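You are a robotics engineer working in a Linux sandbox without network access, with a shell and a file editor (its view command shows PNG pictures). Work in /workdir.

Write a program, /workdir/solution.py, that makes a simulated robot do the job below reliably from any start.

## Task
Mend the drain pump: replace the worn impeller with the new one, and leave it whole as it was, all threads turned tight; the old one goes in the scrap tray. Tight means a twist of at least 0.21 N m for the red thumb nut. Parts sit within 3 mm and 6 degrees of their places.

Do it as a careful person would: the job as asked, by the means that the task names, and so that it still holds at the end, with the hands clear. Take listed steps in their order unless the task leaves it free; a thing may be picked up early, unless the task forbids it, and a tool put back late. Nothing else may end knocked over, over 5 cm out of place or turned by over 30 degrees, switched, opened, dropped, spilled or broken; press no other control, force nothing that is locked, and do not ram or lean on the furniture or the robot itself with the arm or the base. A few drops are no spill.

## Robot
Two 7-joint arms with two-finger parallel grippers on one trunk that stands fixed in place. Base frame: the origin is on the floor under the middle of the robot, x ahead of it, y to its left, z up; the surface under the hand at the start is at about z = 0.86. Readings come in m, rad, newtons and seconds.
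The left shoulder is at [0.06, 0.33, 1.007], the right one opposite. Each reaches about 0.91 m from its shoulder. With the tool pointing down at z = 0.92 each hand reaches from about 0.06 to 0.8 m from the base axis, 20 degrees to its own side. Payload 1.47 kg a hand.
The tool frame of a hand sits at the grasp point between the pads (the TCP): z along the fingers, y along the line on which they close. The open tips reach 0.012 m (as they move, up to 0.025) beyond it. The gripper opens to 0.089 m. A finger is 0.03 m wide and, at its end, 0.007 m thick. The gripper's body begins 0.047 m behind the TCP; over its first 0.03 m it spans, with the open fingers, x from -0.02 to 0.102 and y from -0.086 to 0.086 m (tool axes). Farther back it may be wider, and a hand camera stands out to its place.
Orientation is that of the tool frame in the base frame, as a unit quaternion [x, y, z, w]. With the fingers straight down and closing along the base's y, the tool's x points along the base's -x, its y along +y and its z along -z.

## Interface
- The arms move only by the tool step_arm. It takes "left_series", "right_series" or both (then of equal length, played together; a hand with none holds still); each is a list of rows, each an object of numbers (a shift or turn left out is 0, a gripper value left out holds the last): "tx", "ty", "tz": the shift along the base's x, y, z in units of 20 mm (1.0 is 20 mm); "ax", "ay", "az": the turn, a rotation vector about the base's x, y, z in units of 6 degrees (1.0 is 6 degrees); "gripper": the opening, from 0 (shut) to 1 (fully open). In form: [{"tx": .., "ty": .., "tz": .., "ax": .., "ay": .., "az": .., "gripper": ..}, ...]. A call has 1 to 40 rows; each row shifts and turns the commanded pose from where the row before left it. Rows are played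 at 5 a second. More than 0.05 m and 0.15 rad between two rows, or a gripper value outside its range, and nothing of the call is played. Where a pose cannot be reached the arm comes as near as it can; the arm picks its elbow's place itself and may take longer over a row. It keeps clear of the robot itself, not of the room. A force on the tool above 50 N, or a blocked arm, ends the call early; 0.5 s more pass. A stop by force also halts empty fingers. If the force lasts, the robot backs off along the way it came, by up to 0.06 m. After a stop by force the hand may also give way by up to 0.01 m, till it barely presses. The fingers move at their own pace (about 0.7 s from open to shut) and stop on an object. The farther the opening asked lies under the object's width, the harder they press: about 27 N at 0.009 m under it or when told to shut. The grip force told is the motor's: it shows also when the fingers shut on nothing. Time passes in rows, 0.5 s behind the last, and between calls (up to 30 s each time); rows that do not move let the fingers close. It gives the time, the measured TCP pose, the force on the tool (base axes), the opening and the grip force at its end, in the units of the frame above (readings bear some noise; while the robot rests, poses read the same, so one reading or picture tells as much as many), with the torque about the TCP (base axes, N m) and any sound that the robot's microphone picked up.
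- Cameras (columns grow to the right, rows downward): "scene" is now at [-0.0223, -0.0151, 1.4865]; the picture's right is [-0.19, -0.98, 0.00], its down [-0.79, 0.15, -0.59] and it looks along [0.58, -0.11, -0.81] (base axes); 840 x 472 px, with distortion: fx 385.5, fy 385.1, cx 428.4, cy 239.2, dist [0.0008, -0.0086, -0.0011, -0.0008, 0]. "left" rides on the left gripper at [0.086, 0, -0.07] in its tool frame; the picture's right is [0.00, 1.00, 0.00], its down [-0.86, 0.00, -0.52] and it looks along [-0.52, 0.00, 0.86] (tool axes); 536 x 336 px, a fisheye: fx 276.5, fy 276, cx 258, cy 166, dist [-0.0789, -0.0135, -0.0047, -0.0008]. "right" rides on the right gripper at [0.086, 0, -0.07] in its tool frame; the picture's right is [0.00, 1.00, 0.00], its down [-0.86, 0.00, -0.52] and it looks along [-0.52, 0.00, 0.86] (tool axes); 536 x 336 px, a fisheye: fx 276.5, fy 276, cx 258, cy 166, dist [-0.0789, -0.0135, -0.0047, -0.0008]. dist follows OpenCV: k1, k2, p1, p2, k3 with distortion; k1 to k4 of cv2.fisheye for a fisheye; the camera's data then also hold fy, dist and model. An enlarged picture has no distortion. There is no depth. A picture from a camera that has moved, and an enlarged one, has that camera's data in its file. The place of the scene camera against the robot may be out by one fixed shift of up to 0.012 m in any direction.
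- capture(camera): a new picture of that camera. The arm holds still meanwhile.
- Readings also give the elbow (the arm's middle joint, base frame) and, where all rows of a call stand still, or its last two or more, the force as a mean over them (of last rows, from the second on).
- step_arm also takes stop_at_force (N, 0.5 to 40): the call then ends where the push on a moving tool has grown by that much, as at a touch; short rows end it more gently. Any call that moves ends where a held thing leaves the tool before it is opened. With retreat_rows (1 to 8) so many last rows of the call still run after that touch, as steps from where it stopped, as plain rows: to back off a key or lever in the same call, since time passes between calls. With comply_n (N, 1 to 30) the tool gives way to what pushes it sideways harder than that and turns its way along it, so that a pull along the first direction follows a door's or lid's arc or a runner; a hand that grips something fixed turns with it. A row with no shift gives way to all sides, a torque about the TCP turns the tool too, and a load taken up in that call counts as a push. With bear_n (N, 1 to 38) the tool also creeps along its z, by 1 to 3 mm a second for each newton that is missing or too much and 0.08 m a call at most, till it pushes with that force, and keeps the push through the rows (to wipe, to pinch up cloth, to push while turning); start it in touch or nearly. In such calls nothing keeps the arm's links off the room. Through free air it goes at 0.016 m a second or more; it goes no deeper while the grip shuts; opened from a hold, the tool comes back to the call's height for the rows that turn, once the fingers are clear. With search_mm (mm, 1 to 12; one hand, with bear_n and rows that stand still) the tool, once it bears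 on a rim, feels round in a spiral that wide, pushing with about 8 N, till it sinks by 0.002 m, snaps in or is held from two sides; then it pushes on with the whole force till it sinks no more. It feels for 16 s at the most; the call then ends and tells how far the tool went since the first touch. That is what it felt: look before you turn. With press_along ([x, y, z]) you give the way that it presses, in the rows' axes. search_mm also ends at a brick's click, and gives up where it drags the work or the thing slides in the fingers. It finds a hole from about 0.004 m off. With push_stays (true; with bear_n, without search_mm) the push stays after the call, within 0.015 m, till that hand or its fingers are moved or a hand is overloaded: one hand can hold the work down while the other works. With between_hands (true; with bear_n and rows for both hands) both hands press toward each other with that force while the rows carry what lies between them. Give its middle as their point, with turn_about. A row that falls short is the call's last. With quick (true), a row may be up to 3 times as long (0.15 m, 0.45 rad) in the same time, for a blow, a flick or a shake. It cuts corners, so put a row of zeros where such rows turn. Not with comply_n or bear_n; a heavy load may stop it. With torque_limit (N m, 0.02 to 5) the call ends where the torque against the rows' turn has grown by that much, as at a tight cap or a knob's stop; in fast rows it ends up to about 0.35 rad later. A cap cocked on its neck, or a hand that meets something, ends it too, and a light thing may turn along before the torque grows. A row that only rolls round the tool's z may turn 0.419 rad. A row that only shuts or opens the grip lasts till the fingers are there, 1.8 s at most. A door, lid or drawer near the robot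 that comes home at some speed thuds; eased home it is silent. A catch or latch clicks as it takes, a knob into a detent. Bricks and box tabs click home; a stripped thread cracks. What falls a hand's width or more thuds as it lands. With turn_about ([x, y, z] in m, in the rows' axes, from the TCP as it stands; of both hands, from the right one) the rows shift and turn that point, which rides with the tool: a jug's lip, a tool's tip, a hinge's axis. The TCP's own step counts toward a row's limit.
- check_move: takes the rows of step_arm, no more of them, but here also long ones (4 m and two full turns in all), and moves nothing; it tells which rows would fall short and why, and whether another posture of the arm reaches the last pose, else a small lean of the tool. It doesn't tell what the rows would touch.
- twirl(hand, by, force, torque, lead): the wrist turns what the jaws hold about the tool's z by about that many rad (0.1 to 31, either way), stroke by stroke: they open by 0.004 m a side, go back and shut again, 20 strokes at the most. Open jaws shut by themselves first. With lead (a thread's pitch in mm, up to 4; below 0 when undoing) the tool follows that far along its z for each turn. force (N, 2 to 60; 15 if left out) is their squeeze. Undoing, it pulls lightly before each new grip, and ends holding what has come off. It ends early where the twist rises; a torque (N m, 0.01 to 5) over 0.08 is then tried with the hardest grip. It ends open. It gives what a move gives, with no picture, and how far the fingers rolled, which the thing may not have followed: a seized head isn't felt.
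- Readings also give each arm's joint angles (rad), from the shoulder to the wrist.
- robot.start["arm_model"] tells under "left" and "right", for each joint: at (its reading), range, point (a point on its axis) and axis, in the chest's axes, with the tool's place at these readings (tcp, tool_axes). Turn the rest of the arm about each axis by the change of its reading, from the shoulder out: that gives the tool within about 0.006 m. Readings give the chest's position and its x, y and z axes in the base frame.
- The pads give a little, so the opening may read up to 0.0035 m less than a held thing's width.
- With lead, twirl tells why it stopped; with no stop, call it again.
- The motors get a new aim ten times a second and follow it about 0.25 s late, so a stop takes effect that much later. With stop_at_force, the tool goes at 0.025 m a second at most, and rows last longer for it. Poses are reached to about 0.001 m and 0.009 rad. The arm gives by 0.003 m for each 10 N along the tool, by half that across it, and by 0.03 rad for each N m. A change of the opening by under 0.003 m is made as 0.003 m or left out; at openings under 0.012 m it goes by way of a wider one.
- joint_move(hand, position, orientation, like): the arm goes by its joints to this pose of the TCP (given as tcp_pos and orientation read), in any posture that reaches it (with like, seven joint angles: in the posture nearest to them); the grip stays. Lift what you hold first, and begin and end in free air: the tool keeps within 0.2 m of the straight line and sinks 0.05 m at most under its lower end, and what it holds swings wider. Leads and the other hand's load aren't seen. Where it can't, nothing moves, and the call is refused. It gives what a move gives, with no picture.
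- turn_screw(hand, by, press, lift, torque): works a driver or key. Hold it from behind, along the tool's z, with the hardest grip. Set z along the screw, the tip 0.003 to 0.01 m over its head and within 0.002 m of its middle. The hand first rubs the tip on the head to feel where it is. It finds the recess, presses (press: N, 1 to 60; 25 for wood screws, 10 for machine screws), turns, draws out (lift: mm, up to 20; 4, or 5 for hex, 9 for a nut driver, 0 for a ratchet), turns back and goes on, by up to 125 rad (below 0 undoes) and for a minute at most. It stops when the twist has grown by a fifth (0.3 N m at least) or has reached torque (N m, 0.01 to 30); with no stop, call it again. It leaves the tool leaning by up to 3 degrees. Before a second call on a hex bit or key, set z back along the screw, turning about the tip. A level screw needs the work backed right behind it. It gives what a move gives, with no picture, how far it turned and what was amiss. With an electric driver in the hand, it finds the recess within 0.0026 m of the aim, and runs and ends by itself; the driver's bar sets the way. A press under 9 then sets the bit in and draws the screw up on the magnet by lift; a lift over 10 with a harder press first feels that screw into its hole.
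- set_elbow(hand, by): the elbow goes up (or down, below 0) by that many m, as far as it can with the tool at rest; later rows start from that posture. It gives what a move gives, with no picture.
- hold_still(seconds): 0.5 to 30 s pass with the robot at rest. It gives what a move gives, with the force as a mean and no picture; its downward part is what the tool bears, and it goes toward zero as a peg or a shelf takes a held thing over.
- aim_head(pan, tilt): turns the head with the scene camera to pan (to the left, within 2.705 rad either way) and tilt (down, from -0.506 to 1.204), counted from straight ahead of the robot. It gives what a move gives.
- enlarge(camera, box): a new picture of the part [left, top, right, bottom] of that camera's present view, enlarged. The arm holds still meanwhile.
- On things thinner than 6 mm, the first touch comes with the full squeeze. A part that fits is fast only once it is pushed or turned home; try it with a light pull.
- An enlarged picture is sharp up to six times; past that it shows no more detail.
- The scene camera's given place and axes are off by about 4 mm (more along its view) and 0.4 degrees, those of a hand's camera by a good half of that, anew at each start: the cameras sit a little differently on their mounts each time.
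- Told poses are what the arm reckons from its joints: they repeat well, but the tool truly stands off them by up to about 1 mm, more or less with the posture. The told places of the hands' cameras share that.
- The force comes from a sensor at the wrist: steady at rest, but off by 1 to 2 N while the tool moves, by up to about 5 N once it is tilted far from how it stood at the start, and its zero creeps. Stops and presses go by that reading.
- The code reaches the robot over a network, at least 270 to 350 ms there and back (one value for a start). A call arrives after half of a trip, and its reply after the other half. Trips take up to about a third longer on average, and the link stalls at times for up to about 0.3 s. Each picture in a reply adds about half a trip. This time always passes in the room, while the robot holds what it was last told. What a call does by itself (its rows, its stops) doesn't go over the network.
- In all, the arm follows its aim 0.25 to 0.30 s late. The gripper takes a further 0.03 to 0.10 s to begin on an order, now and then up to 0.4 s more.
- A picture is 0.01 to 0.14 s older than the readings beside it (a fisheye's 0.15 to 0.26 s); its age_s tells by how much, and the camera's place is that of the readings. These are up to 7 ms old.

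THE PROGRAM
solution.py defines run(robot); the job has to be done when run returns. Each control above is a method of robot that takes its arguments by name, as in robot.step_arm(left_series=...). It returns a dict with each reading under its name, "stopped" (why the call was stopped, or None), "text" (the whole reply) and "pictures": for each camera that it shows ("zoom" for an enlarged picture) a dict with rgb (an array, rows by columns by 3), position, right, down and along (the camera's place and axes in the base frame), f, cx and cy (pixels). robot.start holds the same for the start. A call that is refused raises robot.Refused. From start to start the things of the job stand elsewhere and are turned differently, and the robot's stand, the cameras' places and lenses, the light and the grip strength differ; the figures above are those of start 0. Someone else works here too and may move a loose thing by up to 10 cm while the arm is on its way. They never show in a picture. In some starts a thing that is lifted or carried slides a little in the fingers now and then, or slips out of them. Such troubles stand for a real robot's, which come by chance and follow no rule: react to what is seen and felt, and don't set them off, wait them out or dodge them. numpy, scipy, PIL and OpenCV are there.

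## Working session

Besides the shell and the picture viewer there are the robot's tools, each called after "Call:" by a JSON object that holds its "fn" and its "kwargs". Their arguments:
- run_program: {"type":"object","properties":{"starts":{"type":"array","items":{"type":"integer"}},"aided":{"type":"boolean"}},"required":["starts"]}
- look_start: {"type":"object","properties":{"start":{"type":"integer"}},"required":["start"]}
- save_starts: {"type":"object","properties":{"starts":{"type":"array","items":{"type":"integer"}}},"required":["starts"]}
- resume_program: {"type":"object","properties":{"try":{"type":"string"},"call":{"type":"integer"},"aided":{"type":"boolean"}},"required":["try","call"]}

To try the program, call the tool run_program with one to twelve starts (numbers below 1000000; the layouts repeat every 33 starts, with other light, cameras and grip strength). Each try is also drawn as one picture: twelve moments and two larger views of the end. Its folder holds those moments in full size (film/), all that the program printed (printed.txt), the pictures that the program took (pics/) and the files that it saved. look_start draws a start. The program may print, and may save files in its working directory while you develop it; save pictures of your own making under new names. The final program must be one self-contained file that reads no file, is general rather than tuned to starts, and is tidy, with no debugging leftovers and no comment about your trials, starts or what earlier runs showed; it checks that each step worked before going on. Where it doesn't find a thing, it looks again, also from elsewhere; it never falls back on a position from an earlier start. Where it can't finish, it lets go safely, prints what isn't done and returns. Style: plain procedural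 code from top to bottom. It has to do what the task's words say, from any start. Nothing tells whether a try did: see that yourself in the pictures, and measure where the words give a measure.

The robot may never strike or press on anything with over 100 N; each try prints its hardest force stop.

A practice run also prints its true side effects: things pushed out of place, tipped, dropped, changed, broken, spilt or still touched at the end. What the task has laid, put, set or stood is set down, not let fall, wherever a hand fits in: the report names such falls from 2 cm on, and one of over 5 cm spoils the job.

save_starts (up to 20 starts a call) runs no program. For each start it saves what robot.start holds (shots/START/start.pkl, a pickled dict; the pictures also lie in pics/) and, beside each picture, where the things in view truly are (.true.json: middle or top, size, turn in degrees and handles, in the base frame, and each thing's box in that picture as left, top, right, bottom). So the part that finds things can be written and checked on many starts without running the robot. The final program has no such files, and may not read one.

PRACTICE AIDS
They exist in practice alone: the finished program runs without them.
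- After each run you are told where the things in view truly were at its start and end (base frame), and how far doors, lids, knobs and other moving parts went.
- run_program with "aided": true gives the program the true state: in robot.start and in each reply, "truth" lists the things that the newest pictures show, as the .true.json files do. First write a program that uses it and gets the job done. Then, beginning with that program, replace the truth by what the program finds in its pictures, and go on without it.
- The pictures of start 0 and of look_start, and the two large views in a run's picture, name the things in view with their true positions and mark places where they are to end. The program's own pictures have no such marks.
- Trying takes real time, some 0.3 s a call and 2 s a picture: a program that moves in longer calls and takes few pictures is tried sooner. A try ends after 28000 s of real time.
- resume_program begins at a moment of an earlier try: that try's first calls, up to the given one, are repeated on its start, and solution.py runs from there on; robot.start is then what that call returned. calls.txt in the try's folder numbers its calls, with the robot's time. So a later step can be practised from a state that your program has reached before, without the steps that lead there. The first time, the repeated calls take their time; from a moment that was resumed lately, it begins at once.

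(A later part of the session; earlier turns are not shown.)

```bash
cd /workdir; cat dev/p3_fit.py dev/p4_search.py
```

```text
# ---------------------------------------------------------------- fitting shapes to pictures

def hidden(points, eye, shape, pose):
    """Which points the solid prisms of a shape hide from the eye."""
    inverse = np.linalg.inv(pose)
    start = apply(inverse, points)
    ray = apply(inverse, eye) - start
    result = np.zeros(len(start), bool)
    for p in shape:
        if not p['solid']:
            continue
        side = np.roll(p['outline'], -1, 0) - p['outline']
        normals = np.stack([side[:, 1], -side[:, 0]], 1) / np.linalg.norm(side, axis=1)[:, None]
        limits = np.append((normals * p['outline']).sum(1), [p['top'], -p['low']]) - 1.5e-4
        normals = np.vstack([np.pad(normals, ((0, 0), (0, 1))), [[0, 0, 1], [0, 0, -1]]])
        rate = ray @ normals.T
        reach = (limits - start @ normals.T) / np.where(abs(rate) < 1e-9, 1e-9, rate)
        enter = np.where(rate < -1e-9, reach, 0).max(1)
        leave = np.where(rate > -1e-9, reach, 1).min(1)
        result |= enter < leave
    return result


def visible_edges(view, shape, pose, clip=True):
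    """Points on the edges that a view shows, and the edges' directions, in the shape's frame."""
    eye = view['pose'][:3, 3]
    local_eye = apply(np.linalg.inv(pose), eye)
    points, directions = [], []
    for p in shape:
        along = np.roll(p['outline'], -1, 0) - np.roll(p['outline'], 1, 0)
        along = np.pad(along / np.linalg.norm(along, axis=1)[:, None], ((0, 0), (0, 1)))
        sight = local_eye[:2] - p['outline']
        facing = (along[:, 1] * sight[:, 0] - along[:, 0] * sight[:, 1]) / (local_eye[2] - p['low'])
        for kind, z, shown in (('near', p['top'], facing > 0), ('far', p['top'], facing <= 0), ('foot', p['low'], facing > 0)):
            if kind in p['edges']:
                points.append(np.pad(p['outline'][shown], ((0, 0), (0, 1)), constant_values=z))
                directions.append(along[shown])
        if 'sides' in p['edges']:
            middle = p['outline'].mean(0)
            radius = np.linalg.norm(p['outline'][0] - middle)
            offset = local_eye[:2] - middle
            distance = np.linalg.norm(offset)
            if distance > radius + 0.15 * (local_eye[2] - p['top']):
                heights = np.arange(p['top'] - 0.001, p['low'] + 0.001, -0.002)
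                for sign in (1, -1):
                    corner = middle + radius * heading(math.atan2(offset[1], offset[0]) + sign * math.acos(radius / distance))
                    points.append(np.array([[*corner, z] for z in heights]))
                    directions.append(np.tile([0, 0, 1.0], (len(heights), 1)))
    points, directions = np.concatenate(points), np.concatenate(directions)
    placed = apply(pose, points)
    seen = in_picture(view, project(view, placed)) | (not clip)
    for blocker, place in [(shape, pose)] + view['blockers']:
        seen &= ~hidden(placed, eye, blocker, place)
    return points[seen], directions[seen]


def find_edges(view, shape, pose, width):
    """For each visible edge point, the picture's edge that lies within a width (m) across it."""
    points, directions = visible_edges(view, shape, pose)
    if len(points) < 8:
        return None
    placed = apply(pose, points)
    pixels = project(view, placed)
    along = project(view, apply(pose, points + 1e-4 * directions)) - pixels
    along /= np.linalg.norm(along, axis=1)[:, None] + 1e-12
    across = along[:, ::-1] * [1, -1]
    scale = view['f'] / np.linalg.norm(placed - view['pose'][:3, 3], axis=1).mean()
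    reach = max(2.0, width * scale)
    steps = np.arange(-math.ceil(reach + 1), math.ceil(reach + 1) + 0.1, 0.5)
    line = pixels[:, None] + steps[:, None] * across[:, None]
    profile = sum(sample(view['soft'], line + k * along[:, None]) for k in (-2, -1, 0, 1, 2)) / 5
    strength = np.linalg.norm(profile[:, 2:] - profile[:, :-2], axis=2)
    left, middle, right = strength[:, :-2], strength[:, 1:-1], strength[:, 2:]
    steps = steps[2:-2]
    merit = np.where((middle >= left) & (middle > right), np.sqrt(middle), 0) * np.exp(-(steps / reach) ** 2)
    best = (np.arange(len(points)), merit.argmax(1))
    bend = np.maximum(2 * middle[best] - left[best] - right[best], 1e-6)
    shift = steps[best[1]] + np.clip(0.25 * (right[best] - left[best]) / bend, -0.5, 0.5)
    weight = np.clip((merit[best] > 0) * middle[best] / 0.3 - 0.25, 0, 1)
    return dict(view=view, points=points, across=across, found=pixels + shift[:, None] * across,
                weight=weight, scale=scale)


def misfit(edges, pose, view=None):
    """How far, in mm, the shape's edges lie from those found."""
    pixels = project(view or edges['view'], apply(pose, edges['points']))
    return ((pixels - edges['found']) * edges['across']).sum(1) / edges['scale'] * 1000


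def soften(errors, tolerance):
    """Errors rescaled so that large ones count for little."""
    return np.sign(errors) * tolerance * np.sqrt(np.log1p((errors / tolerance) ** 2))


def moved(pose, change):
    return pose @ frame(change[:3], change[3:6])


def fit_pose(views, shape, pose, about, spread, widths=(0.002, 0.001, 0.0006, 0.0006)):
    """The pose near the given one that puts the shape on the pictures' edges, and the share of them that fits.

    spread tells how far the pose may be off along and round the axes of the frame about.
    """
    spread = np.array(spread, float)
    rest = np.linalg.inv(about) @ pose
    change = np.zeros(6)
    for width in widths:
        found = [find_edges(view, shape, moved(about, change) @ rest, width) for view in views]
        found = [edges for edges in found if edges]
        if not found:
            return pose, 0.0
        weight = np.concatenate([edges['weight'] for edges in found])
        gain = weight * math.sqrt(40 * len(found) / len(weight)) / 0.2

        def misses(c):
            return np.concatenate([misfit(edges, moved(about, c) @ rest) for edges in found])

        change = least_squares(lambda c: np.append(gain * soften(misses(c), width * 300), c / spread),
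                               change, x_scale=np.minimum(spread, 0.01), max_nfev=12).x
    close = abs(misses(change)) < max(0.45, 900 / found[0]['scale'])
    return moved(about, change) @ rest, float((close & (weight > 0.2)).sum() / max(len(close), 40 * len(views)))


def best_of(fits):
    return max(fits, key=lambda fit: fit[1], default=(np.eye(4), 0.0))


def fit_mount(views, shape, pose):
    """How a hand camera truly sits on its mount, and the thing's pose, from views of it from several sides."""
    spread = np.array([0.004] * 3 + [0.006] * 3 + [0.02, 0.02, 0.0005, 0.005, 0.005, 0.1])
    change = np.zeros(12)
    for width in (0.006, 0.004, 0.002, 0.001, 0.001, 0.0006, 0.0006):
        for view in views:
            view['pose'] = moved(view['told'], change[:6])
        found = [find_edges(view, shape, moved(pose, change[6:]), width) for view in views]
        found = [edges for edges in found if edges]

        def misses(c):
            return np.concatenate([misfit(e, moved(pose, c[6:]), dict(e['view'], pose=moved(e['view']['told'], c[:6])))
                                   for e in found])

        weight = np.concatenate([e['weight'] for e in found])
        change = least_squares(lambda c: np.append(2 * weight * soften(misses(c), width * 300), c / spread),
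                               change, x_scale=0.003, max_nfev=15).x
    return change[:6], moved(pose, change[6:]), float(((abs(misses(change)) < 0.45) & (weight > 0.2)).mean())


# ---------------------------------------------------------------- searching pictures

def colour_mask(view, colour):
    red, green, blue = np.moveaxis(np.log(cv2.blur(view['rgb'], (3, 3)).astype(np.float32) + 6), 2, 0)
    warm, ruddy, yellow = red - blue, red - green, green - blue
    masks = dict(red=(ruddy > 0.5) & (warm > 0.55) & (yellow < 0.45),
                 yellow=(yellow - ruddy > 0.4) & (ruddy < 0.4),
                 blue=warm < -0.45,
                 tan=(warm > 0.3) & (ruddy > 0.05) & (yellow > 0.12),
                 grey=(abs(warm) < 0.38) & (abs(ruddy) < 0.22))
    return masks[colour].astype(np.float32)


def edge_field(view, blur):
    """At each pixel the direction of the edges nearby, as a vector at twice their normal's angle."""
    gx = cv2.Sobel(view['soft'], cv2.CV_32F, 1, 0) / 8
    gy = cv2.Sobel(view['soft'], cv2.CV_32F, 0, 1) / 8
    xx, yy, xy = (gx * gx).sum(2), (gy * gy).sum(2), (gx * gy).sum(2)
    field = np.stack([xx - yy, 2 * xy], -1) / (xx + yy + 0.05)[..., None]
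    return cv2.GaussianBlur(field, (0, 0), blur)


def likely_poses(view, part, poses, shifts, step):
    """Of some poses, each shifted in many ways, the few where colour and edges best suit a part."""
    mask = colour_mask(view, part['colour'])
    field = edge_field(view, max(0.8, 0.5 * step * view['f'] / np.linalg.norm(poses[0][:3, 3] - view['pose'][:3, 3])))
    scored = []
    for pose in poses if len(shifts) else []:
        pixels = project(view, shifts[:, None] + apply(pose, np.array(part['probes']) / 1000))
        coloured = (sample(mask, pixels) * in_picture(view, pixels)).mean(1)
        tried, coloured = shifts[coloured > 0.55], coloured[coloured > 0.55]
        if not len(tried):
            continue
        points, directions = visible_edges(dict(view, blockers=[]), part['shape'], frame(np.median(tried, 0)) @ pose, False)
        keep = np.linspace(0, len(points) - 1, min(len(points), 160)).astype(int)
        pixels = project(view, tried[:, None] + apply(pose, points[keep]))
        ahead = project(view, tried[:, None] + apply(pose, points[keep] + 1e-3 * directions[keep]))
        dx, dy = np.moveaxis(ahead - pixels, 2, 0)
        values = sample(field, pixels)
        match = (values[..., 0] * (dy * dy - dx * dx) - values[..., 1] * 2 * dx * dy) / (dx * dx + dy * dy + 1e-9)
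        scores = (match * in_picture(view, pixels)).mean(1) * np.sqrt(coloured)
        scored += [(scores[k], frame(tried[k]) @ pose) for k in np.argsort(-scores)[:30]]
    chosen = []
    for _, pose in sorted(scored, key=lambda entry: -entry[0]):
        apart = step * (2.5 if len(chosen) < 3 else 12)
        if len(chosen) < 6 and all(np.linalg.norm(pose[:3, 3] - other[:3, 3]) > apart for other in chosen):
            chosen.append(pose)
    return chosen


def vacant(places, taken):
    """Which places are not those where other parts stand."""
    return np.all([np.linalg.norm(places - place, axis=-1) > 0.015 for place in taken], 0)


def shifts_round(xy, radius, step, taken):
    """Shifts from a place to the vacant ones round it that are near a hand's reach."""
    offsets = np.arange(-radius, radius + step / 2, step)
    shifts = np.stack(np.meshgrid(offsets, offsets, [0.0]), -1).reshape(-1, 3)
    places = xy + shifts[:, :2]
    near = np.max([spare_reach(hand, places, TRAVEL) for hand in SHOULDER], 0) > -0.06
    return shifts[near & vacant(places, taken)]


def search(view, part, guess, radius, swing, step, sag, taken=()):
    """The pose of an upright part within a radius and a swing in yaw of a guess, and the share that fits.

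    sag tells how far its height may be off, and taken where other parts stand.
    """
    swing = min(swing, part['period'] / 2)
    turns = np.linspace(-swing, swing, 2 * math.ceil(swing * part['radius'] / step / 1.5) + 1)
    poses = [turned_to(guess, yaw_of(guess) + turn) for turn in turns]
    spread = [0.01, 0.01, sag, 0.002, 0.002, 0.1 if part['period'] else 1e-5]
    widths = (1.5 * step, step, max(0.001, step / 2), 0.0006)
    poses = [guess] + likely_poses(view, part, poses, shifts_round(guess[:2, 3], radius, step, taken), step)
    fits = [fit_pose([view], part['shape'], pose, pose @ frame([0, 0, 0.7 * part['height']]), spread, widths) for pose in poses]
    return best_of(fit for fit in fits if vacant(fit[0][:2, 3], taken))


def search_aslant(views, part, guesses, radius, taken):
    """The pose of a part that may lean, within a radius of some upright guesses, and the share that fits all views."""
    middle = frame([0, 0, part['height'] / 2])
    leans = [np.zeros(3)] + [np.append(lean * heading(k * math.pi / 3 + 2.5 * lean), 0) for lean in (0.2, 0.4) for k in range(6)]
    poses = [guess @ middle @ frame([0, 0, 0], lean) @ np.linalg.inv(middle) for guess in guesses for lean in leans]
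    shifts = shifts_round(guesses[0][:2, 3], radius, 0.003, taken)
    spread = [0.01, 0.01, 0.01, 0.15, 0.15, 0.15 if part['period'] else 1e-5]
    fits = []
    for view in views:
        for pose in likely_poses(view, part, poses, shifts, 0.003):
            pose = fit_pose([view], part['shape'], pose, pose @ middle, spread, (0.004, 0.002))[0]
            fits.append(fit_pose(views, part['shape'], pose, pose @ middle, spread, (0.006, 0.004, 0.002, 0.001, 0.0006)))
    return best_of(fit for fit in fits if vacant(fit[0][:2, 3], taken))


def wood_colour(view, points, samples):
    """Which points show the worktop's wood, as most of the samples among them do, and how bright they are."""
    pixels = project(view, points)
    red, green, blue = np.moveaxis(np.log(sample(cv2.blur(view['rgb'], (2, 2)), pixels).astype(np.float32) + 6), -1, 0)
    warm, hue = red - blue, red - green - 0.36 * (red - blue)
    seen = in_picture(view, pixels)
    samples = samples & seen & (warm > 0.15) & (abs(hue) < 0.15) & (green > 3.8)
    if not samples.any():
        return samples, green
    warm, hue = warm - np.median(warm[samples]), hue - np.median(hue[samples])
    return seen & (warm > -0.19) & (warm < 0.5) & (abs(hue) < 0.1), green
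```

```bash
cd /workdir; cat dev/p5_motion.py dev/p6_space.py
```

```text
# ---------------------------------------------------------------- moving the arms

def tool_pose(job, hand):
    now = job['now']
    return frame(now[hand + '_tcp_pos'], Rotation.from_quat(now[hand + '_orientation']).as_rotvec())


def force(job, hand):
    return np.array(job['now'][hand + '_contact_force'], float)


def gap(job, hand):
    return job['now'][hand + '_finger_gap']


def pointing_down(xy, z, yaw):
    """The tool with its fingers straight down and its camera on the side that yaw names."""
    return upright(xy, z, yaw) @ np.diag([1.0, -1, -1, 1])


def lifted(pose, height):
    return frame([0, 0, height]) @ pose


def over(pose, z, yaw=None, back=0.0):
    """The tool pointing down over a pose, at its yaw or another, drawn back from the camera's side."""
    yaw = yaw_of(pose) if yaw is None else yaw
    return pointing_down(pose[:2, 3] - back * heading(yaw), z, yaw)


def bearing(hand, xy):
    return math.atan2(xy[1] - SHOULDER[hand][1], xy[0] - SHOULDER[hand][0])


def twist(hand, pose):
    """How far the wrist is rolled from its middle at this pose of the tool."""
    return wrap(yaw_of(pose) - bearing(hand, pose[:2, 3]))


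def spare_reach(hand, xy, z):
    """How far within its reach the tool is when it points down there; xy may be an array of places."""
    out = np.linalg.norm(np.asarray(xy) - SHOULDER[hand][:2], axis=-1)
    return np.minimum(0.628 - np.hypot(out - 0.076, z + 0.247 - SHOULDER[hand][2]), out - 0.2)


def reaches(hand, xy, z):
    return spare_reach(hand, xy, z) > 0


def drawn_in(hand, pose):
    """A pose of the tool, drawn toward the shoulder if it is out of reach."""
    shifts = -np.arange(0, 0.2, 0.005)[:, None] * heading(bearing(hand, pose[:2, 3]))
    return upright(shifts[reaches(hand, pose[:2, 3] + shifts, pose[2, 3]).argmax()], 0) @ pose


def row(shift=(0, 0, 0), turn=(0, 0, 0)):
    values = np.append(np.array(shift) / 0.02, np.degrees(turn) / 6)
    return dict(zip(('tx', 'ty', 'tz', 'ax', 'ay', 'az'), map(float, values)))


def rows_between(hand, start, end, stride):
    """Rows from one pose to another that turn the wrist the way round it can go."""
    spin = twist(hand, end) - twist(hand, start) + bearing(hand, end[:2, 3]) - bearing(hand, start[:2, 3])
    lean = Rotation.from_matrix(end[:3, :3] @ (upright([0, 0], 0, spin) @ start)[:3, :3].T).as_rotvec()
    shift = end[:3, 3] - start[:3, 3]
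    count = max(1, math.ceil(np.linalg.norm(shift) / stride), math.ceil((abs(spin) + np.linalg.norm(lean)) / 0.145))
    turns = [Rotation.from_rotvec(lean * k / count) * Rotation.from_rotvec([0, 0, spin * k / count])
             for k in range(count + 1)]
    return [row(shift / count, (after * before.inv()).as_rotvec()) for before, after in zip(turns, turns[1:])]


def play(job, hand, rows, **options):
    """Plays rows and keeps track of the commanded pose. Returns why they were stopped, if they were."""
    for first in range(0, len(rows), 40):
        job['now'] = job['robot'].step_arm(**{hand + '_series': rows[first:first + 40]}, **options)
        if job['now']['stopped']:
            break
    aim = job['aim'][hand].copy()
    for r in rows:
        aim[:3, :3] = Rotation.from_rotvec(np.radians([6 * r['ax'], 6 * r['ay'], 6 * r['az']])).as_matrix() @ aim[:3, :3]
        aim[:3, 3] += [0.02 * r['tx'], 0.02 * r['ty'], 0.02 * r['tz']]
    gave_way = job['now']['stopped'] or 'bear_n' in options
    job['aim'][hand] = tool_pose(job, hand) if gave_way else aim
    trace(job, hand, len(rows), options)  #D
    return job['now']['stopped']


def fingers_to(opening):
    return dict(row(), gripper=opening / 0.089)


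def allow_for_sag(job, hand):
    """Draws the commanded pose, as it is noted, toward the measured one: the next move makes up for the rest."""
    aim, now = job['aim'][hand], tool_pose(job, hand)
    miss = np.linalg.inv(aim) @ now
    job['aim'][hand] = aim @ frame(0.6 * miss[:3, 3], 0.5 * Rotation.from_matrix(miss[:3, :3]).as_rotvec())


def move(job, hand, *poses, stride=0.04, opening=None, **options):
    rows = []
    for start, end in zip((job['aim'][hand],) + poses, poses):
        rows += rows_between(hand, start, end, stride)
    if opening is not None:
        rows[0]['gripper'] = opening / 0.089
    stopped = play(job, hand, rows, **options)
    allow_for_sag(job, hand)
    return stopped


def held_at(job):
    return tool_pose(job, job['held']['hand']) @ job['held']['grip']


def lose(job, name, at):
    """Notes that a part has to be looked for, round the pose where it was last known."""
    job['held'] = None
    job['at'][name] = upright(at[:2, 3], TABLE, yaw_of(at))
    job['fitted'].pop(name, None)
    job['lost'].add(name)


def check_hold(job):
    if job['held'] and not holds(job, job['held']['hand'], job['held']['name']):
        name = job['held']['name']
        lose(job, name, held_at(job))
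        raise RuntimeError(f'the {name} slipped out of the fingers')


def holds(job, hand, name):
    return abs(gap(job, hand) - PARTS[name]['width'] + 0.0005) < 0.004


def go(job, hand, *poses, **options):
    """A move through free air that has to arrive, as near as the arm reaches."""
    poses = [drawn_in(hand, pose) for pose in poses]
    for _ in range(3):
        stopped = move(job, hand, *poses, **options)
        check_hold(job)
        miss = np.linalg.norm(tool_pose(job, hand)[:3, 3] - poses[-1][:3, 3])
        if stopped or not 0.003 < miss < 0.02:
            break
        poses = poses[-1:]
    if miss > 0.005:
        job['aim'][hand] = tool_pose(job, hand)
        raise RuntimeError(f'the {hand} hand did not get where it should')


def travel(job, hand, pose, **options):
    """Up to a safe height, across, and down to a pose; a long way down it feels for what may have come to stand there."""
    way = [job['aim'][hand], pose]
    if np.linalg.norm(way[0][:2, 3] - pose[:2, 3]) > 0.02 or abs(wrap(yaw_of(way[0]) - yaw_of(pose))) > 0.2:
        height = carry_height(job['held']['name']) if job['held'] else TRAVEL
        way[1:1] = [lifted(p, height - p[2, 3]) for p in way if p[2, 3] < height - 0.002]
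    options['stride'] = 0.03 if job['held'] else 0.04
    depth = min(way[-2][2, 3], TRAVEL - 0.04) - pose[2, 3]
    if depth > 0.03:
        go(job, hand, *way[1:-1], lifted(pose, depth), **options)
        go(job, hand, pose, stride=0.005, stop_at_force=8)
    else:
        go(job, hand, *way[1:], **options)


def settle(job, hand, pose, tolerance=0.0006):
    """Trims the command till the tool is measured at the pose, unless it bears on something."""
    for _ in range(4):
        miss = (pose - tool_pose(job, hand))[:3, 3]
        if max(np.linalg.norm(miss[:2]), abs(miss[2]) / 2) < tolerance or np.linalg.norm(force(job, hand)) > 7:
            return
        move(job, hand, pose)


def stand_aside(job, hand):
    """Takes an empty hand up and out of the way, along the worktop's front."""
    if job['working'] == hand:
        aim = job['aim'][hand]
        aim = lifted(aim, max(0, TRAVEL - aim[2, 3]))
        go(job, hand, aim, doorway(hand, aim[:2, 3]))
        job['working'] = None
    go(job, hand, pointing_down(ASIDE[hand], HIGH + 0.05, bearing(hand, ASIDE[hand])))


def doorway(hand, xy):
    """Where a hand passes between its place aside and its work at xy, clear of all that stands tall."""
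    place = [0.27, np.clip(xy[1], SHOULDER[hand][1] - 0.43, SHOULDER[hand][1] + 0.43)]
    return pointing_down(place, HIGH, bearing(hand, place))


def use(job, hand, xy):
    """Makes this hand the one over the worktop, near xy."""
    if job['working'] != hand:
        if job['working']:
            stand_aside(job, job['working'])
        go(job, hand, doorway(hand, xy))
        job['working'] = hand


# ---------------------------------------------------------------- room on the worktop

def map_worktop(job, view):
    """From a scene picture: each cell's distance from all that is not bare worktop, from clutter and from tall things."""
    places = [at[:2, 3] for at in job['at'].values()]
    round_things = np.any([cells_within(xy, 0.13) & ~cells_within(xy, 0.085) for xy in places], 0)
    wood, brightness = wood_colour(view, GRID, round_things)
    wood &= brightness > ndimage.median_filter(brightness, 11) - 0.3
    pump = job['at']['pump'][:2, 3]
    shares = wood[:, abs(GRID[0, :, 1] - pump[1] - 0.1) < 0.4].mean(1)
    job['front'] = GRID[(shares < 0.08) & (GRID[:, 0, 0] < pump[0]), 0, 0].max(initial=GRID[0, 0, 0])
    wood &= GRID[..., 0] > job['front']
    if not wood.any():
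        raise RuntimeError('the worktop is not to be seen')
    labels = ndimage.label(wood)[0]
    wood = labels == np.bincount(labels[wood]).argmax()
    labels = ndimage.label(~wood, np.ones((3, 3)))[0]
    wood |= np.bincount(labels.ravel())[labels] < 3
    on_top = GRID[..., 0] > job['front'] + 0.028
    known = hidden(GRID.reshape(-1, 3), view['pose'][:3, 3], pump_part(job)['shape'], job['at']['pump'])
    known = ndimage.binary_dilation(known.reshape(wood.shape), iterations=4)
    job['behind the pump'] = known & on_top
    for name in loose_things(job):
        known |= cells_within(job['at'][name][:2, 3], 0.08)
    clutter = ~wood & on_top & ~known
    job['bare'] = distances_from(~(wood & on_top))
    job['clutter'] = distances_from(clutter)
    job['tall'] = distances_from(ndimage.binary_opening(clutter, np.ones((9, 9))))


def cells_within(xy, radius):
    return np.linalg.norm(GRID[..., :2] - xy, axis=2) < radius


def distances_from(cells):
    return ndimage.distance_transform_edt(~cells) * CELL if cells.any() else np.ones(cells.shape)


def on_map(chart, xy):
    cells = np.round((np.asarray(xy) - GRID[0, 0, :2]) / CELL).astype(int)
    cells = np.clip(cells, 0, np.array(chart.shape) - 1)
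    return chart[cells[..., 0], cells[..., 1]]


def loose_things(job):
    """The known things that lie about: not the pump, nor what is in it, in a hand or lost."""
    held = job['held']['name'] if job['held'] else None
    return [name for name in job['at'] if name not in ('pump', held, *job['fitted'], *job['lost'])]


def obstacles(job):
    """The known things as upright cylinders: middle, radius and top."""
    pump = job['at']['pump']
    discs = [(pump[:2, 3], 0.062, TABLE + 0.154), (pump[:2, 3], 0.013, TABLE + 0.154)]
    for side in (-1, 1):
        discs.append((apply(pump, [side * STUD, 0, 0])[:2], 0.004, TABLE + 0.148))
        discs += [(apply(pump, [side * 0.055, y, 0])[:2], 0.035, TABLE + 0.006) for y in (-0.03, 0.03)]
    for name in loose_things(job):
        discs.append((job['at'][name][:2, 3], PARTS[name]['radius'], job['at'][name][2, 3] + PARTS[name]['height']))
    return discs


def clearance(job, xy, z, yaws, opening):
    """For each place and yaw, how far the gripper keeps from things, other than those that it stands right over."""
    half = opening / 2
    x, y, height = np.array([(x, side * y, z + height) for side in (-1, 1) for x, y, height in (
        (-0.016, half + 0.01, -0.025), (0.016, half + 0.01, -0.025), (0, half + 0.01, -0.025),
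        (-0.016, half + 0.036, 0.012), (0.016, half + 0.036, 0.012), (0, half + 0.036, 0.012),
        (-0.02, half + 0.052, 0.04), (0.02, half + 0.052, 0.04), (0, half + 0.052, 0.04), (-0.04, 0.02, 0.045),
        (0.06, 0.025, 0.045), (0.08, 0.025, 0.045), (0.104, 0.022, 0.045))]).T
    cos, sin = np.cos(yaws)[:, None], np.sin(yaws)[:, None]
    xy = np.asarray(xy)[..., None, None, :]
    points = xy + np.stack([cos * x - sin * y, sin * x + cos * y], -1)
    room = np.where(height < TALL, on_map(job['tall'], points) - 0.01, 1.0)
    room = np.where(height < TABLE + 0.055, np.minimum(room, on_map(job['clutter'], points) + 0.004), room)
    for middle, radius, top in obstacles(job):
        apart = np.maximum(np.linalg.norm(points - middle, axis=-1) - radius, 2 * (height - top))
        room = np.where(np.linalg.norm(xy - middle, axis=-1) > radius, np.minimum(room, apart), room)
    return room.min(-1)


def arm_room(job, hand, xy, z):
    """For each place, how far the wrist and the forearm, which rises toward the shoulder, keep from tall things."""
    back = SHOULDER[hand][:2] - xy
    back /= np.linalg.norm(back, axis=-1, keepdims=True)
    room = np.ones(np.shape(xy)[:-1])
    for distance in np.arange(0, 0.3, 0.03):
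        if z + 0.19 + 0.3 * max(0, distance - 0.09) < TALL:
            room = np.minimum(room, on_map(job['tall'], xy + distance * back) - 0.06 - 0.1 * distance)
    return room


def choose_yaw(job, hand, xy, z, opening, prefer, period=0.0):
    """The hand's yaw, in steps of a period, that has room for the gripper or else the most, and is near the one preferred."""
    yaws = prefer + np.arange(-math.pi, math.pi - 1e-6, period or math.pi / 18)
    yaws = yaws[abs(wrap(yaws - bearing(hand, xy))) < 2.2]
    room = clearance(job, xy, z, yaws, opening)
    return yaws[(np.minimum(room, 0.018) - 0.002 * abs(yaws - prefer)).argmax()]


def free_arc(job, name):
    """The widest range of yaws through which the right hand can roll at a nut."""
    seat = seat_of(job, name)[:3, 3]
    yaws = bearing('right', seat) + np.linspace(-2.3, 2.3, 47)
    room = clearance(job, seat[:2], seat[2] + PARTS[name]['hold'], yaws, PARTS[name]['opening'])
    labels = ndimage.label(room > min(0.012, np.median(room) - 1e-4))[0]
    arc = yaws[labels == np.bincount(labels[labels > 0]).argmax()]
    if len(arc) < 6 or np.median(room) < -0.005:
        raise RuntimeError('there is no room to turn the nut')
    return arc[0], arc[-1]


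def carry_height(name):
    """The TCP's height at which a part in the hand clears the studs."""
    return max(TRAVEL, TABLE + 0.17 + PARTS[name]['hold'])


def footprint(name):
    """The radius of bare worktop that a part and the fingers round it need."""
    return min(max(PARTS[name]['radius'], 0.028), 0.05)


def hand_for(job, name, wanted='right'):
    """The wanted hand, if it reaches a thing, or else the one that comes nearer."""
    xy = job['at'][name][:2, 3]
    return wanted if reaches(wanted, xy, TRAVEL + 0.01) else max(SHOULDER, key=lambda hand: spare_reach(hand, xy, TRAVEL))


def room_for(job, name, places):
    """At each place, how much room a part and the gripper would have. Some parts have to suit both hands."""
    part = PARTS[name]
    room = np.minimum(on_map(job['bare'], places) - footprint(name), on_map(job['tall'], places) - part['radius'] - 0.005)
    for middle, radius, top in obstacles(job):
        own = max(footprint(name), part['radius'] * (top > TABLE + 0.013))
        room = np.minimum(room, np.linalg.norm(places - middle, axis=1) - radius - own)
    for hand in SHOULDER if 'impeller' in name or job['working'] == 'left' else ['right']:
        yaws = bearing(hand, job['at']['pump'][:2, 3]) + np.linspace(-1.6, 1.6, 9)
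        room = np.minimum(room, clearance(job, places, TABLE + part['hold'], yaws, part['opening']).max(1) + 0.004)
        room = np.minimum(room, spare_reach(hand, places, carry_height(name) + 0.005))
        room = np.minimum(room, arm_room(job, hand, places, TABLE + part['hold']))
    for share in (0.25, 0.5, 0.75):
        on_the_way = places + share * (job['at']['pump'][:2, 3] - places)
        room = np.minimum(room, on_map(job['tall'], on_the_way) - max(part['radius'], 0.04))
    return room


def choose_spot(job, name):
    """A bare place for a part near the pump that leaves places for the parts still to come out."""
    later = []
    if 'worn impeller' in job['fitted']:
        later = [other for other in NUTS + ('cover', 'strainer') if other in job['fitted']]
        later += ['worn impeller'] * ('left' in (hand_for(job, 'tray'), hand_for(job, 'new impeller')))
    places = GRID[::2, ::2, :2].reshape(-1, 2)
    places = places[(on_map(job['bare'], places) > 0.025) & (np.linalg.norm(places - job['at']['pump'][:2, 3], axis=1) < 0.36)]
    cost = np.linalg.norm(places - job['at']['pump'][:2, 3], axis=1) + 2 * np.maximum(0, job['front'] + 0.1 - places[:, 0])
    rooms = {other: room_for(job, other, places) for other in [name] + later}
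    chance = np.random.default_rng(0)
    for names in (sorted(rooms, key=lambda other: -PARTS[other]['radius']), [name]):
        for margin in (0.021, 0.017, 0.013, 0.009, 0.006, 0.003):
            for trial in range(100):
                spots = {}
                for part in names:
                    free = rooms[part] > margin
                    for other, spot in spots.items():
                        first, second = sorted((part, other), key=list(rooms).index)
                        apart = PARTS[first]['radius'] + max(PARTS[second]['radius'], 0.028)
                        free &= np.linalg.norm(places - spot, axis=1) > apart + margin
                    if not free.any():
                        break
                    spots[part] = places[free][(cost + places @ chance.normal(0, trial / 20, 2))[free].argmin()]
                else:
                    log('spots', margin, trial, {n: np.round(p, 3).tolist() for n, p in spots.items()})  #D
                    job['plan'] = spots  #D
                    return spots[name]
    if rooms[name].max(initial=-1) < -0.012:
        raise RuntimeError(f'there is no free place for the {name}')
    return places[rooms[name].argmax()]
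```

```bash
cd /workdir; cat dev/p7_look.py
```

```text
# ---------------------------------------------------------------- looking

def seat_of(job, name, height=0.0):
    return job['at']['pump'] @ frame(np.add(PARTS[name]['seat'], [0, 0, height]))


def pump_part(job, without=None):
    """How the pump looks with the parts that are now in it."""
    fitted = {name: height for name, height in job['fitted'].items() if name != without}
    shape = list(MOTOR)
    for name, height in fitted.items():
        x, _, z = PARTS[name]['seat']
        if 'cover' not in job['fitted'] or name == 'cover' or name in NUTS:
            shape += raised(IMPELLER if 'impeller' in name else PARTS[name]['shape'], z + height, x)
    part = dict(PARTS['pump'], shape=shape)
    if all(name in fitted for name in NUTS):
        part.update(colour='red', probes=ring(8, 142, -1000 * STUD) + ring(8, 142, 1000 * STUD))
    return part


def part_of(job, name):
    return pump_part(job) if name == 'pump' else PARTS[name]


def hand_view(job, hand, point=None, size=None):
    """A picture from a hand's camera: enlarged round a point, or else whole."""
    robot, camera = job['robot'], job['camera'][hand]
    if point is None:
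        view = make_view(robot.capture(camera=hand)['pictures'][hand])
    else:
        lens = dict(camera['lens'], pose=tool_pose(job, hand) @ camera['mount'])
        middle = project(lens, point)
        half = min(167, lens['f'] * size / 2 / np.linalg.norm(point - lens['pose'][:3, 3]))
        left, top = np.clip(middle - half, 0, np.array(lens['rgb'].shape[1::-1]) - 2 * half)
        corners = [int(left), int(top), int(left + 2 * half), int(top + 2 * half)]
        view = make_view(robot.enlarge(camera=hand, box=corners)['pictures']['zoom'])
    view['tool'] = view['told'] @ np.linalg.inv(camera['mount'])
    view['pose'] = moved(view['told'], camera['error'])
    view['blockers'] = [(fingers(gap(job, hand)), view['tool'])]
    if job['held']:
        view['blockers'].append((PARTS[job['held']['name']]['shape'], view['tool'] @ job['held']['grip']))
    return view


def scene_view(job):
    view = make_view(job['robot'].capture(camera='scene')['pictures']['scene'])
    view['pose'] = frame(job['scene shift']) @ view['told']
    return view


def support(view, name, pose):
    """The height that a part stands at: on the worktop, or on the floor of the dish or the tray."""
    around = apply(pose, np.array(ring(1000 * PARTS[name]['radius'] + 7, 0)) / 1000)
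    pixels = project(view, around)
    coloured = sample(colour_mask(view, 'red') + colour_mask(view, 'blue'), pixels).mean() > 0.45
    return TABLE + 0.004 * (coloured and name not in ('pump', 'tray'))


def other_parts(job, name):
    """Where the parts stand that might be taken for this one."""
    places = [job['at'][other] for other in loose_things(job) if other not in (name, 'tray') and name != 'tray']
    places += [seat_of(job, other) for other in NUTS if name in NUTS and other in job['fitted']]
    return [place[:2, 3] for place in places]


def glance(job, hand, name, radius=0.025):
    """Looks from where the hand is for a thing near its known place, and notes its pose if it is there."""
    part, guess = part_of(job, name), job['at'][name]
    middle = [0, 0, 0.7 * part['height']]
    view = hand_view(job, hand, apply(guess, middle), 2 * part['radius'] + 1.5 * radius + 0.01)
    swing = 0.15 if name in ('pump', 'cover') else math.pi
    sag = 0.001 if job['camera'][hand]['error'].any() else 0.004
    pose, share = search(view, part, guess, radius, swing, 0.0015 if radius < 0.03 else 0.002, sag, other_parts(job, name))
    if share > 0.4 and abs(support(view, name, pose) - guess[2, 3]) > 0.003:
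        guess = upright(pose[:2, 3], support(view, name, pose), yaw_of(pose))
        pose, share = search(view, part, guess, 0.006, swing, 0.0015, sag)
    if name == 'pump' and share < GOOD_FIT:  # a part may sit askew on the motor
        motor = dict(part, shape=MOTOR + [dict(p, edges='') for p in part['shape'][len(MOTOR):]])
        pose, share = search(view, motor, guess, radius, swing, 0.0015, sag)
        share -= 0.2
        log('DROP motor alone', round(share, 2))  #D
    record(job, 'glance', name, view, part['shape'], pose, share)  #D
    if share < GOOD_FIT:
        return False
    job['at'][name] = frame((apply(pose, middle) - apply(guess, middle)) * [1, 1, 0]) @ turned_to(guess, yaw_of(pose))
    job['view'] = view
    return True


def scan(job, view, name, middle, radius, step):
    """Searches a wide picture for a thing. Returns its likeliest pose and the share that fits."""
    unknown = upright(middle, TABLE + 0.004 * ('impeller' in name), bearing('right', middle) - math.pi / 2)
    part, guess = part_of(job, name), job['at'].get(name, unknown).copy()
    guess[:2, 3] = middle
    pose, share = search(view, part, guess, radius, math.pi, step, 0.002, other_parts(job, name))
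    record(job, 'scan', name, view, part['shape'], pose, share)  #D
    guess[:3, 3] = *pose[:2, 3], guess[2, 3] if name == 'pump' else support(view, name, pose)
    return turned_to(guess, yaw_of(pose)), share


def viewpoint_near(job, hand, xy, turn, back, z):
    """A pose for looking at a place that is in reach and clear of tall things, if there is one."""
    home = bearing(hand, xy)
    places = xy - back * heading(home + turn) - np.arange(0, 0.3, 0.02)[:, None] * heading(home)
    places = places[reaches(hand, places, z) & (on_map(job['tall'], places) > 0.06)]
    return pointing_down(places[0], z, home + turn) if len(places) else None


def hunt(job, hand, name):
    """Finds a thing that is not where it was: from several sides with the hand's camera, then with the head's."""
    middle, fits = job['at'][name][:2, 3], []
    use(job, hand, middle)
    for turn, back in ((0, 0.03), (2.0, 0.03), (-2.0, 0.03), (1.0, -0.08), (-1.0, -0.08)):
        pose = viewpoint_near(job, hand, middle, turn, back, TRAVEL + 0.05)
        if pose is not None and best_of(fits)[1] < SURE_FIT:
            travel(job, hand, pose)
            fits.append(scan(job, hand_view(job, hand, np.append(middle, TABLE + 0.02), 0.45), name, middle, 0.2, 0.003))
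    if not job['held'] and best_of(fits)[1] < SURE_FIT:
        stand_aside(job, hand)
        fits.append(scan(job, scene_view(job), name, (0.5, 0), 0.45, 0.004))
    pose, share = best_of(fits)
    if share < GOOD_FIT:
        raise RuntimeError(f'the {name} is not to be found')
    job['at'][name] = pose


def find_fallen(job, hand, name, middle, radius, heights):
    """Looks from three sides for a part that may lie aslant, and notes its pose if it is there."""
    part, views = PARTS[name], []
    use(job, hand, middle)
    for turn in (-1.4, 0, 1.4):
        pose = viewpoint_near(job, hand, middle, turn, 0.02, TRAVEL + 0.015)
        if pose is not None:
            travel(job, hand, pose, opening=0.07)
            views.append(hand_view(job, hand, np.append(middle, np.mean(heights) + part['height'] / 2), 2 * (radius + part['radius'])))
            views[-1]['blockers'].append((pump_part(job)['shape'], job['at']['pump']))
    if 'impeller' in name:
        part = dict(part, shape=IMPELLER, period=0)
    turns = np.linspace(-0.3, 0.3, 7) if part['period'] else [0]
    guesses = [upright(middle, z, yaw_of(job['at'][name]) + turn) for z in heights for turn in turns]
    pose, share = search_aslant(views, part, guesses, radius, other_parts(job, name))
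    for view in views: record(job, 'fallen', name, view, part['shape'], pose, share)  #D
    if share > GOOD_FIT:
        job['at'][name] = pose
    return share > GOOD_FIT


def survey(job):
    """Finds the pump, the tray and the new impeller with the head's camera, and maps the worktop."""
    fits = {'pump': [], 'tray': [], 'new impeller': []}
    for pan, tilt in (job['head'], (-0.3, 0.85), (0.3, 0.85), (0, 0.85)):
        job['robot'].aim_head(pan=pan, tilt=tilt)
        view = scene_view(job)
        for name in fits:
            fits[name].append(scan(job, view, name, (0.5, 0), 0.42, 0.004))
        if all(best_of(found)[1] > SURE_FIT - 0.08 for found in fits.values()):
            break
    for name in fits:
        pose, share = best_of(fits[name])
        if share < GOOD_FIT:
            raise RuntimeError(f'the {name} is not to be found')
        job['at'][name] = pose
    map_worktop(job, view)
    return view


def calibrate(job):
    """Measures how the right hand's camera sits, from views of the whole pump."""
    hand = 'right'
    for _ in range(3):
        use(job, hand, job['at']['pump'][:2, 3])
        views = []
        for turn, back in ((0, 0.03), (-1.9, 0.0), (-0.9, 0.04), (0.9, 0.0), (1.9, 0.03)):
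            middle = job['at']['pump'][:2, 3]
            yaw = bearing(hand, middle) + turn
            travel(job, hand, pointing_down(middle - back * heading(yaw), TRAVEL, yaw), opening=0.06)
            if turn:
                views.append(hand_view(job, hand, apply(job['at']['pump'], [0, 0, 0.11]), 0.17))
            elif glance(job, hand, 'pump', 0.045):
                views.append(job['view'])
            else:
                hunt(job, hand, 'pump')
                break
        else:
            error, pose, share = fit_mount(views, pump_part(job)['shape'], job['at']['pump'])
            log('mount', np.round(error * 1000, 2), np.round(pose[:3, 3], 4), np.round(pose[:2, 2], 4), share)  #D
            for view in views: record(job, 'mount', 'pump', view, pump_part(job)['shape'], pose, share)  #D
            if share > 0.65:
                job['camera'][hand]['error'], job['at']['pump'] = error, pose
                log('pump yaw', round(math.degrees(yaw_of(job['at']['pump']))), [t['yaw'] for t in DBG['truth'] if 'motor' in t['name']])  #D
                return
    raise RuntimeError('the pump could not be measured')


def find(job, hand, name, viewpoint, opening=None):
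    """Takes the hand to the pose that viewpoint gives for a thing, and finds the thing's exact pose from there."""
    for _ in range(4):
        before = job['at'][name]
        if hand_for(job, name, hand) != hand and not reaches(hand, before[:2, 3], TRAVEL - 0.015):
            raise RuntimeError(f'the {name} is out of reach of the {hand} hand')
        use(job, hand, before[:2, 3])
        travel(job, hand, viewpoint(), opening=opening)
        if not glance(job, hand, name):
            hunt(job, hand, name)
        elif np.linalg.norm(job['at'][name][:2, 3] - before[:2, 3]) < 0.02:
            return
    raise RuntimeError(f'the {name} is not where it seems to be')


def inspect(job, name):
    """Looks at a part in the pump, from other sides if need be. Returns its height over its seat, if it is seen."""
    part = PARTS[name]
    for turn in (0, -1.0, 1.0):
        find(job, 'right', 'pump', lambda: over(seat_of(job, name), TRAVEL - 0.015, yaw_of(job['at']['pump']) + part['side'] + turn, 0.01),
             part['opening'])
        view = dict(job['view'], blockers=job['view']['blockers'] + [(pump_part(job, name)['shape'], job['at']['pump'])])
        shape = IMPELLER if 'impeller' in name else part['shape']
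        poses = [seat_of(job, name, height) for height in np.arange(0, part['entry'], 0.003)]
        pose, share = best_of(fit_pose([view], shape, p, p, [0.0003, 0.0003, 0.002, 0.005, 0.005, 0.005]) for p in poses)
        record(job, 'inspect', name, view, shape, pose, share)  #D
        if share > 0.6:
            height = (np.linalg.inv(seat_of(job, name)) @ pose)[2, 3]
            log('height', name, round(height * 1000, 1))  #D
            if abs(height - job['fitted'][name]) > 0.0015:
                job['fitted'][name] = max(0.0, height)
            return height
    return None


def view_worktop(job, hand, cells):
    """Of some cells, those where the hand's camera shows wood, and those where it shows something unknown."""
    view = hand_view(job, hand)
    seen = in_picture(view, project(view, GRID[cells]))
    known = [(PARTS[name]['shape'], job['at'][name]) for name in loose_things(job)]
    for shape, pose in view['blockers'] + known + [(pump_part(job)['shape'], job['at']['pump'])]:
        seen &= ~hidden(GRID[cells], view['pose'][:3, 3], shape, pose)
    wood, covered = np.zeros((2,) + cells.shape, bool)
    wood[cells] = seen & wood_colour(view, GRID[cells], seen & (job['bare'][cells] > 0))[0]
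    covered[cells] = seen & ~wood[cells]
    return wood, covered


def look_behind_pump(job):
    """Adds to the map the bare worktop that the pump hides from the head."""
    middle = job['at']['pump'][:2, 3]
    travel(job, 'right', pointing_down(middle, TRAVEL + 0.03, 1.2))
    wood = view_worktop(job, 'right', cells_within(middle, 0.25))[0]
    job['bare'] = distances_from((job['bare'] == 0) & ~(wood & job['behind the pump']))


def is_bare(job, hand, xy, radius):
    """Whether the hand's camera shows bare worktop round xy. What it shows instead goes on the map."""
    covered = view_worktop(job, hand, cells_within(xy, 0.13))[1]
    room = distances_from(ndimage.binary_opening(covered, np.ones((5, 5))))
    log('bare', round(float(on_map(room, xy)), 3), round(float(on_map(job['bare'], xy)), 3), radius)  #D
    if on_map(room, xy) > radius - 0.005:
        return True
    job['bare'] = np.minimum(job['bare'], room)
    return False


def measure_hold(job):
    """Measures how the held part sits in the fingers, in which it may have turned or slid."""
    held = job['held']
    part, hand = PARTS[held['name']], held['hand']
    view = hand_view(job, hand, apply(held_at(job), [0, 0, 0.5 * part['height']]), 2 * part['radius'] + 0.035)
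    view['blockers'] = view['blockers'][:1]
    pads, before = view['tool'] @ frame([0, 0, 0.018]), view['tool'] @ held['grip']
    turned = [before @ upright([0, 0], 0, 0.075 * k) for k in (sorted(range(-7, 8), key=abs) if part['period'] else [0])]
    spin = 0.04 if part['period'] else 1e-5
    firm, loose = [0.002, 0.002, 0.0005, 0.003, 0.003, spin], [0.003, 0.002, 0.003, 0.01, 0.1, spin]
    pose, share = best_of(fit_pose([view], part['shape'], frame(x * pads[:3, 0]) @ p, pads, firm, (0.003, 0.002, 0.001, 0.0006))
                          for p in turned for x in (0, -0.003, 0.003))
    record(job, 'hold', held['name'], view, part['shape'], pose, share)  #D
    fits = [fit_pose([view], part['shape'], pose, pads, loose)]
    if fits[0][1] < 0.75:
        poses = [pads @ frame([0, 0, 0], [0, pitch, 0]) @ np.linalg.inv(pads) @ p
                 for pitch in np.linspace(-0.45, 0.45, 19) for p in turned]
        shifts = np.array([[x, 0, z] for x in np.arange(-8, 9) for z in np.arange(-4, 23)]) / 1000 @ pads[:3, :3].T
        fits += [fit_pose([view], part['shape'], p, pads, loose) for p in likely_poses(view, part, poses, shifts, 0.0015)]
    slid, slid_share = best_of(fits)
    if slid_share > share + 0.04:
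        pose, share = slid, slid_share
        record(job, 'slid', held['name'], view, part['shape'], slid, slid_share)  #D
    if share > 0.45:
        held['grip'] = np.linalg.inv(view['tool']) @ pose
```

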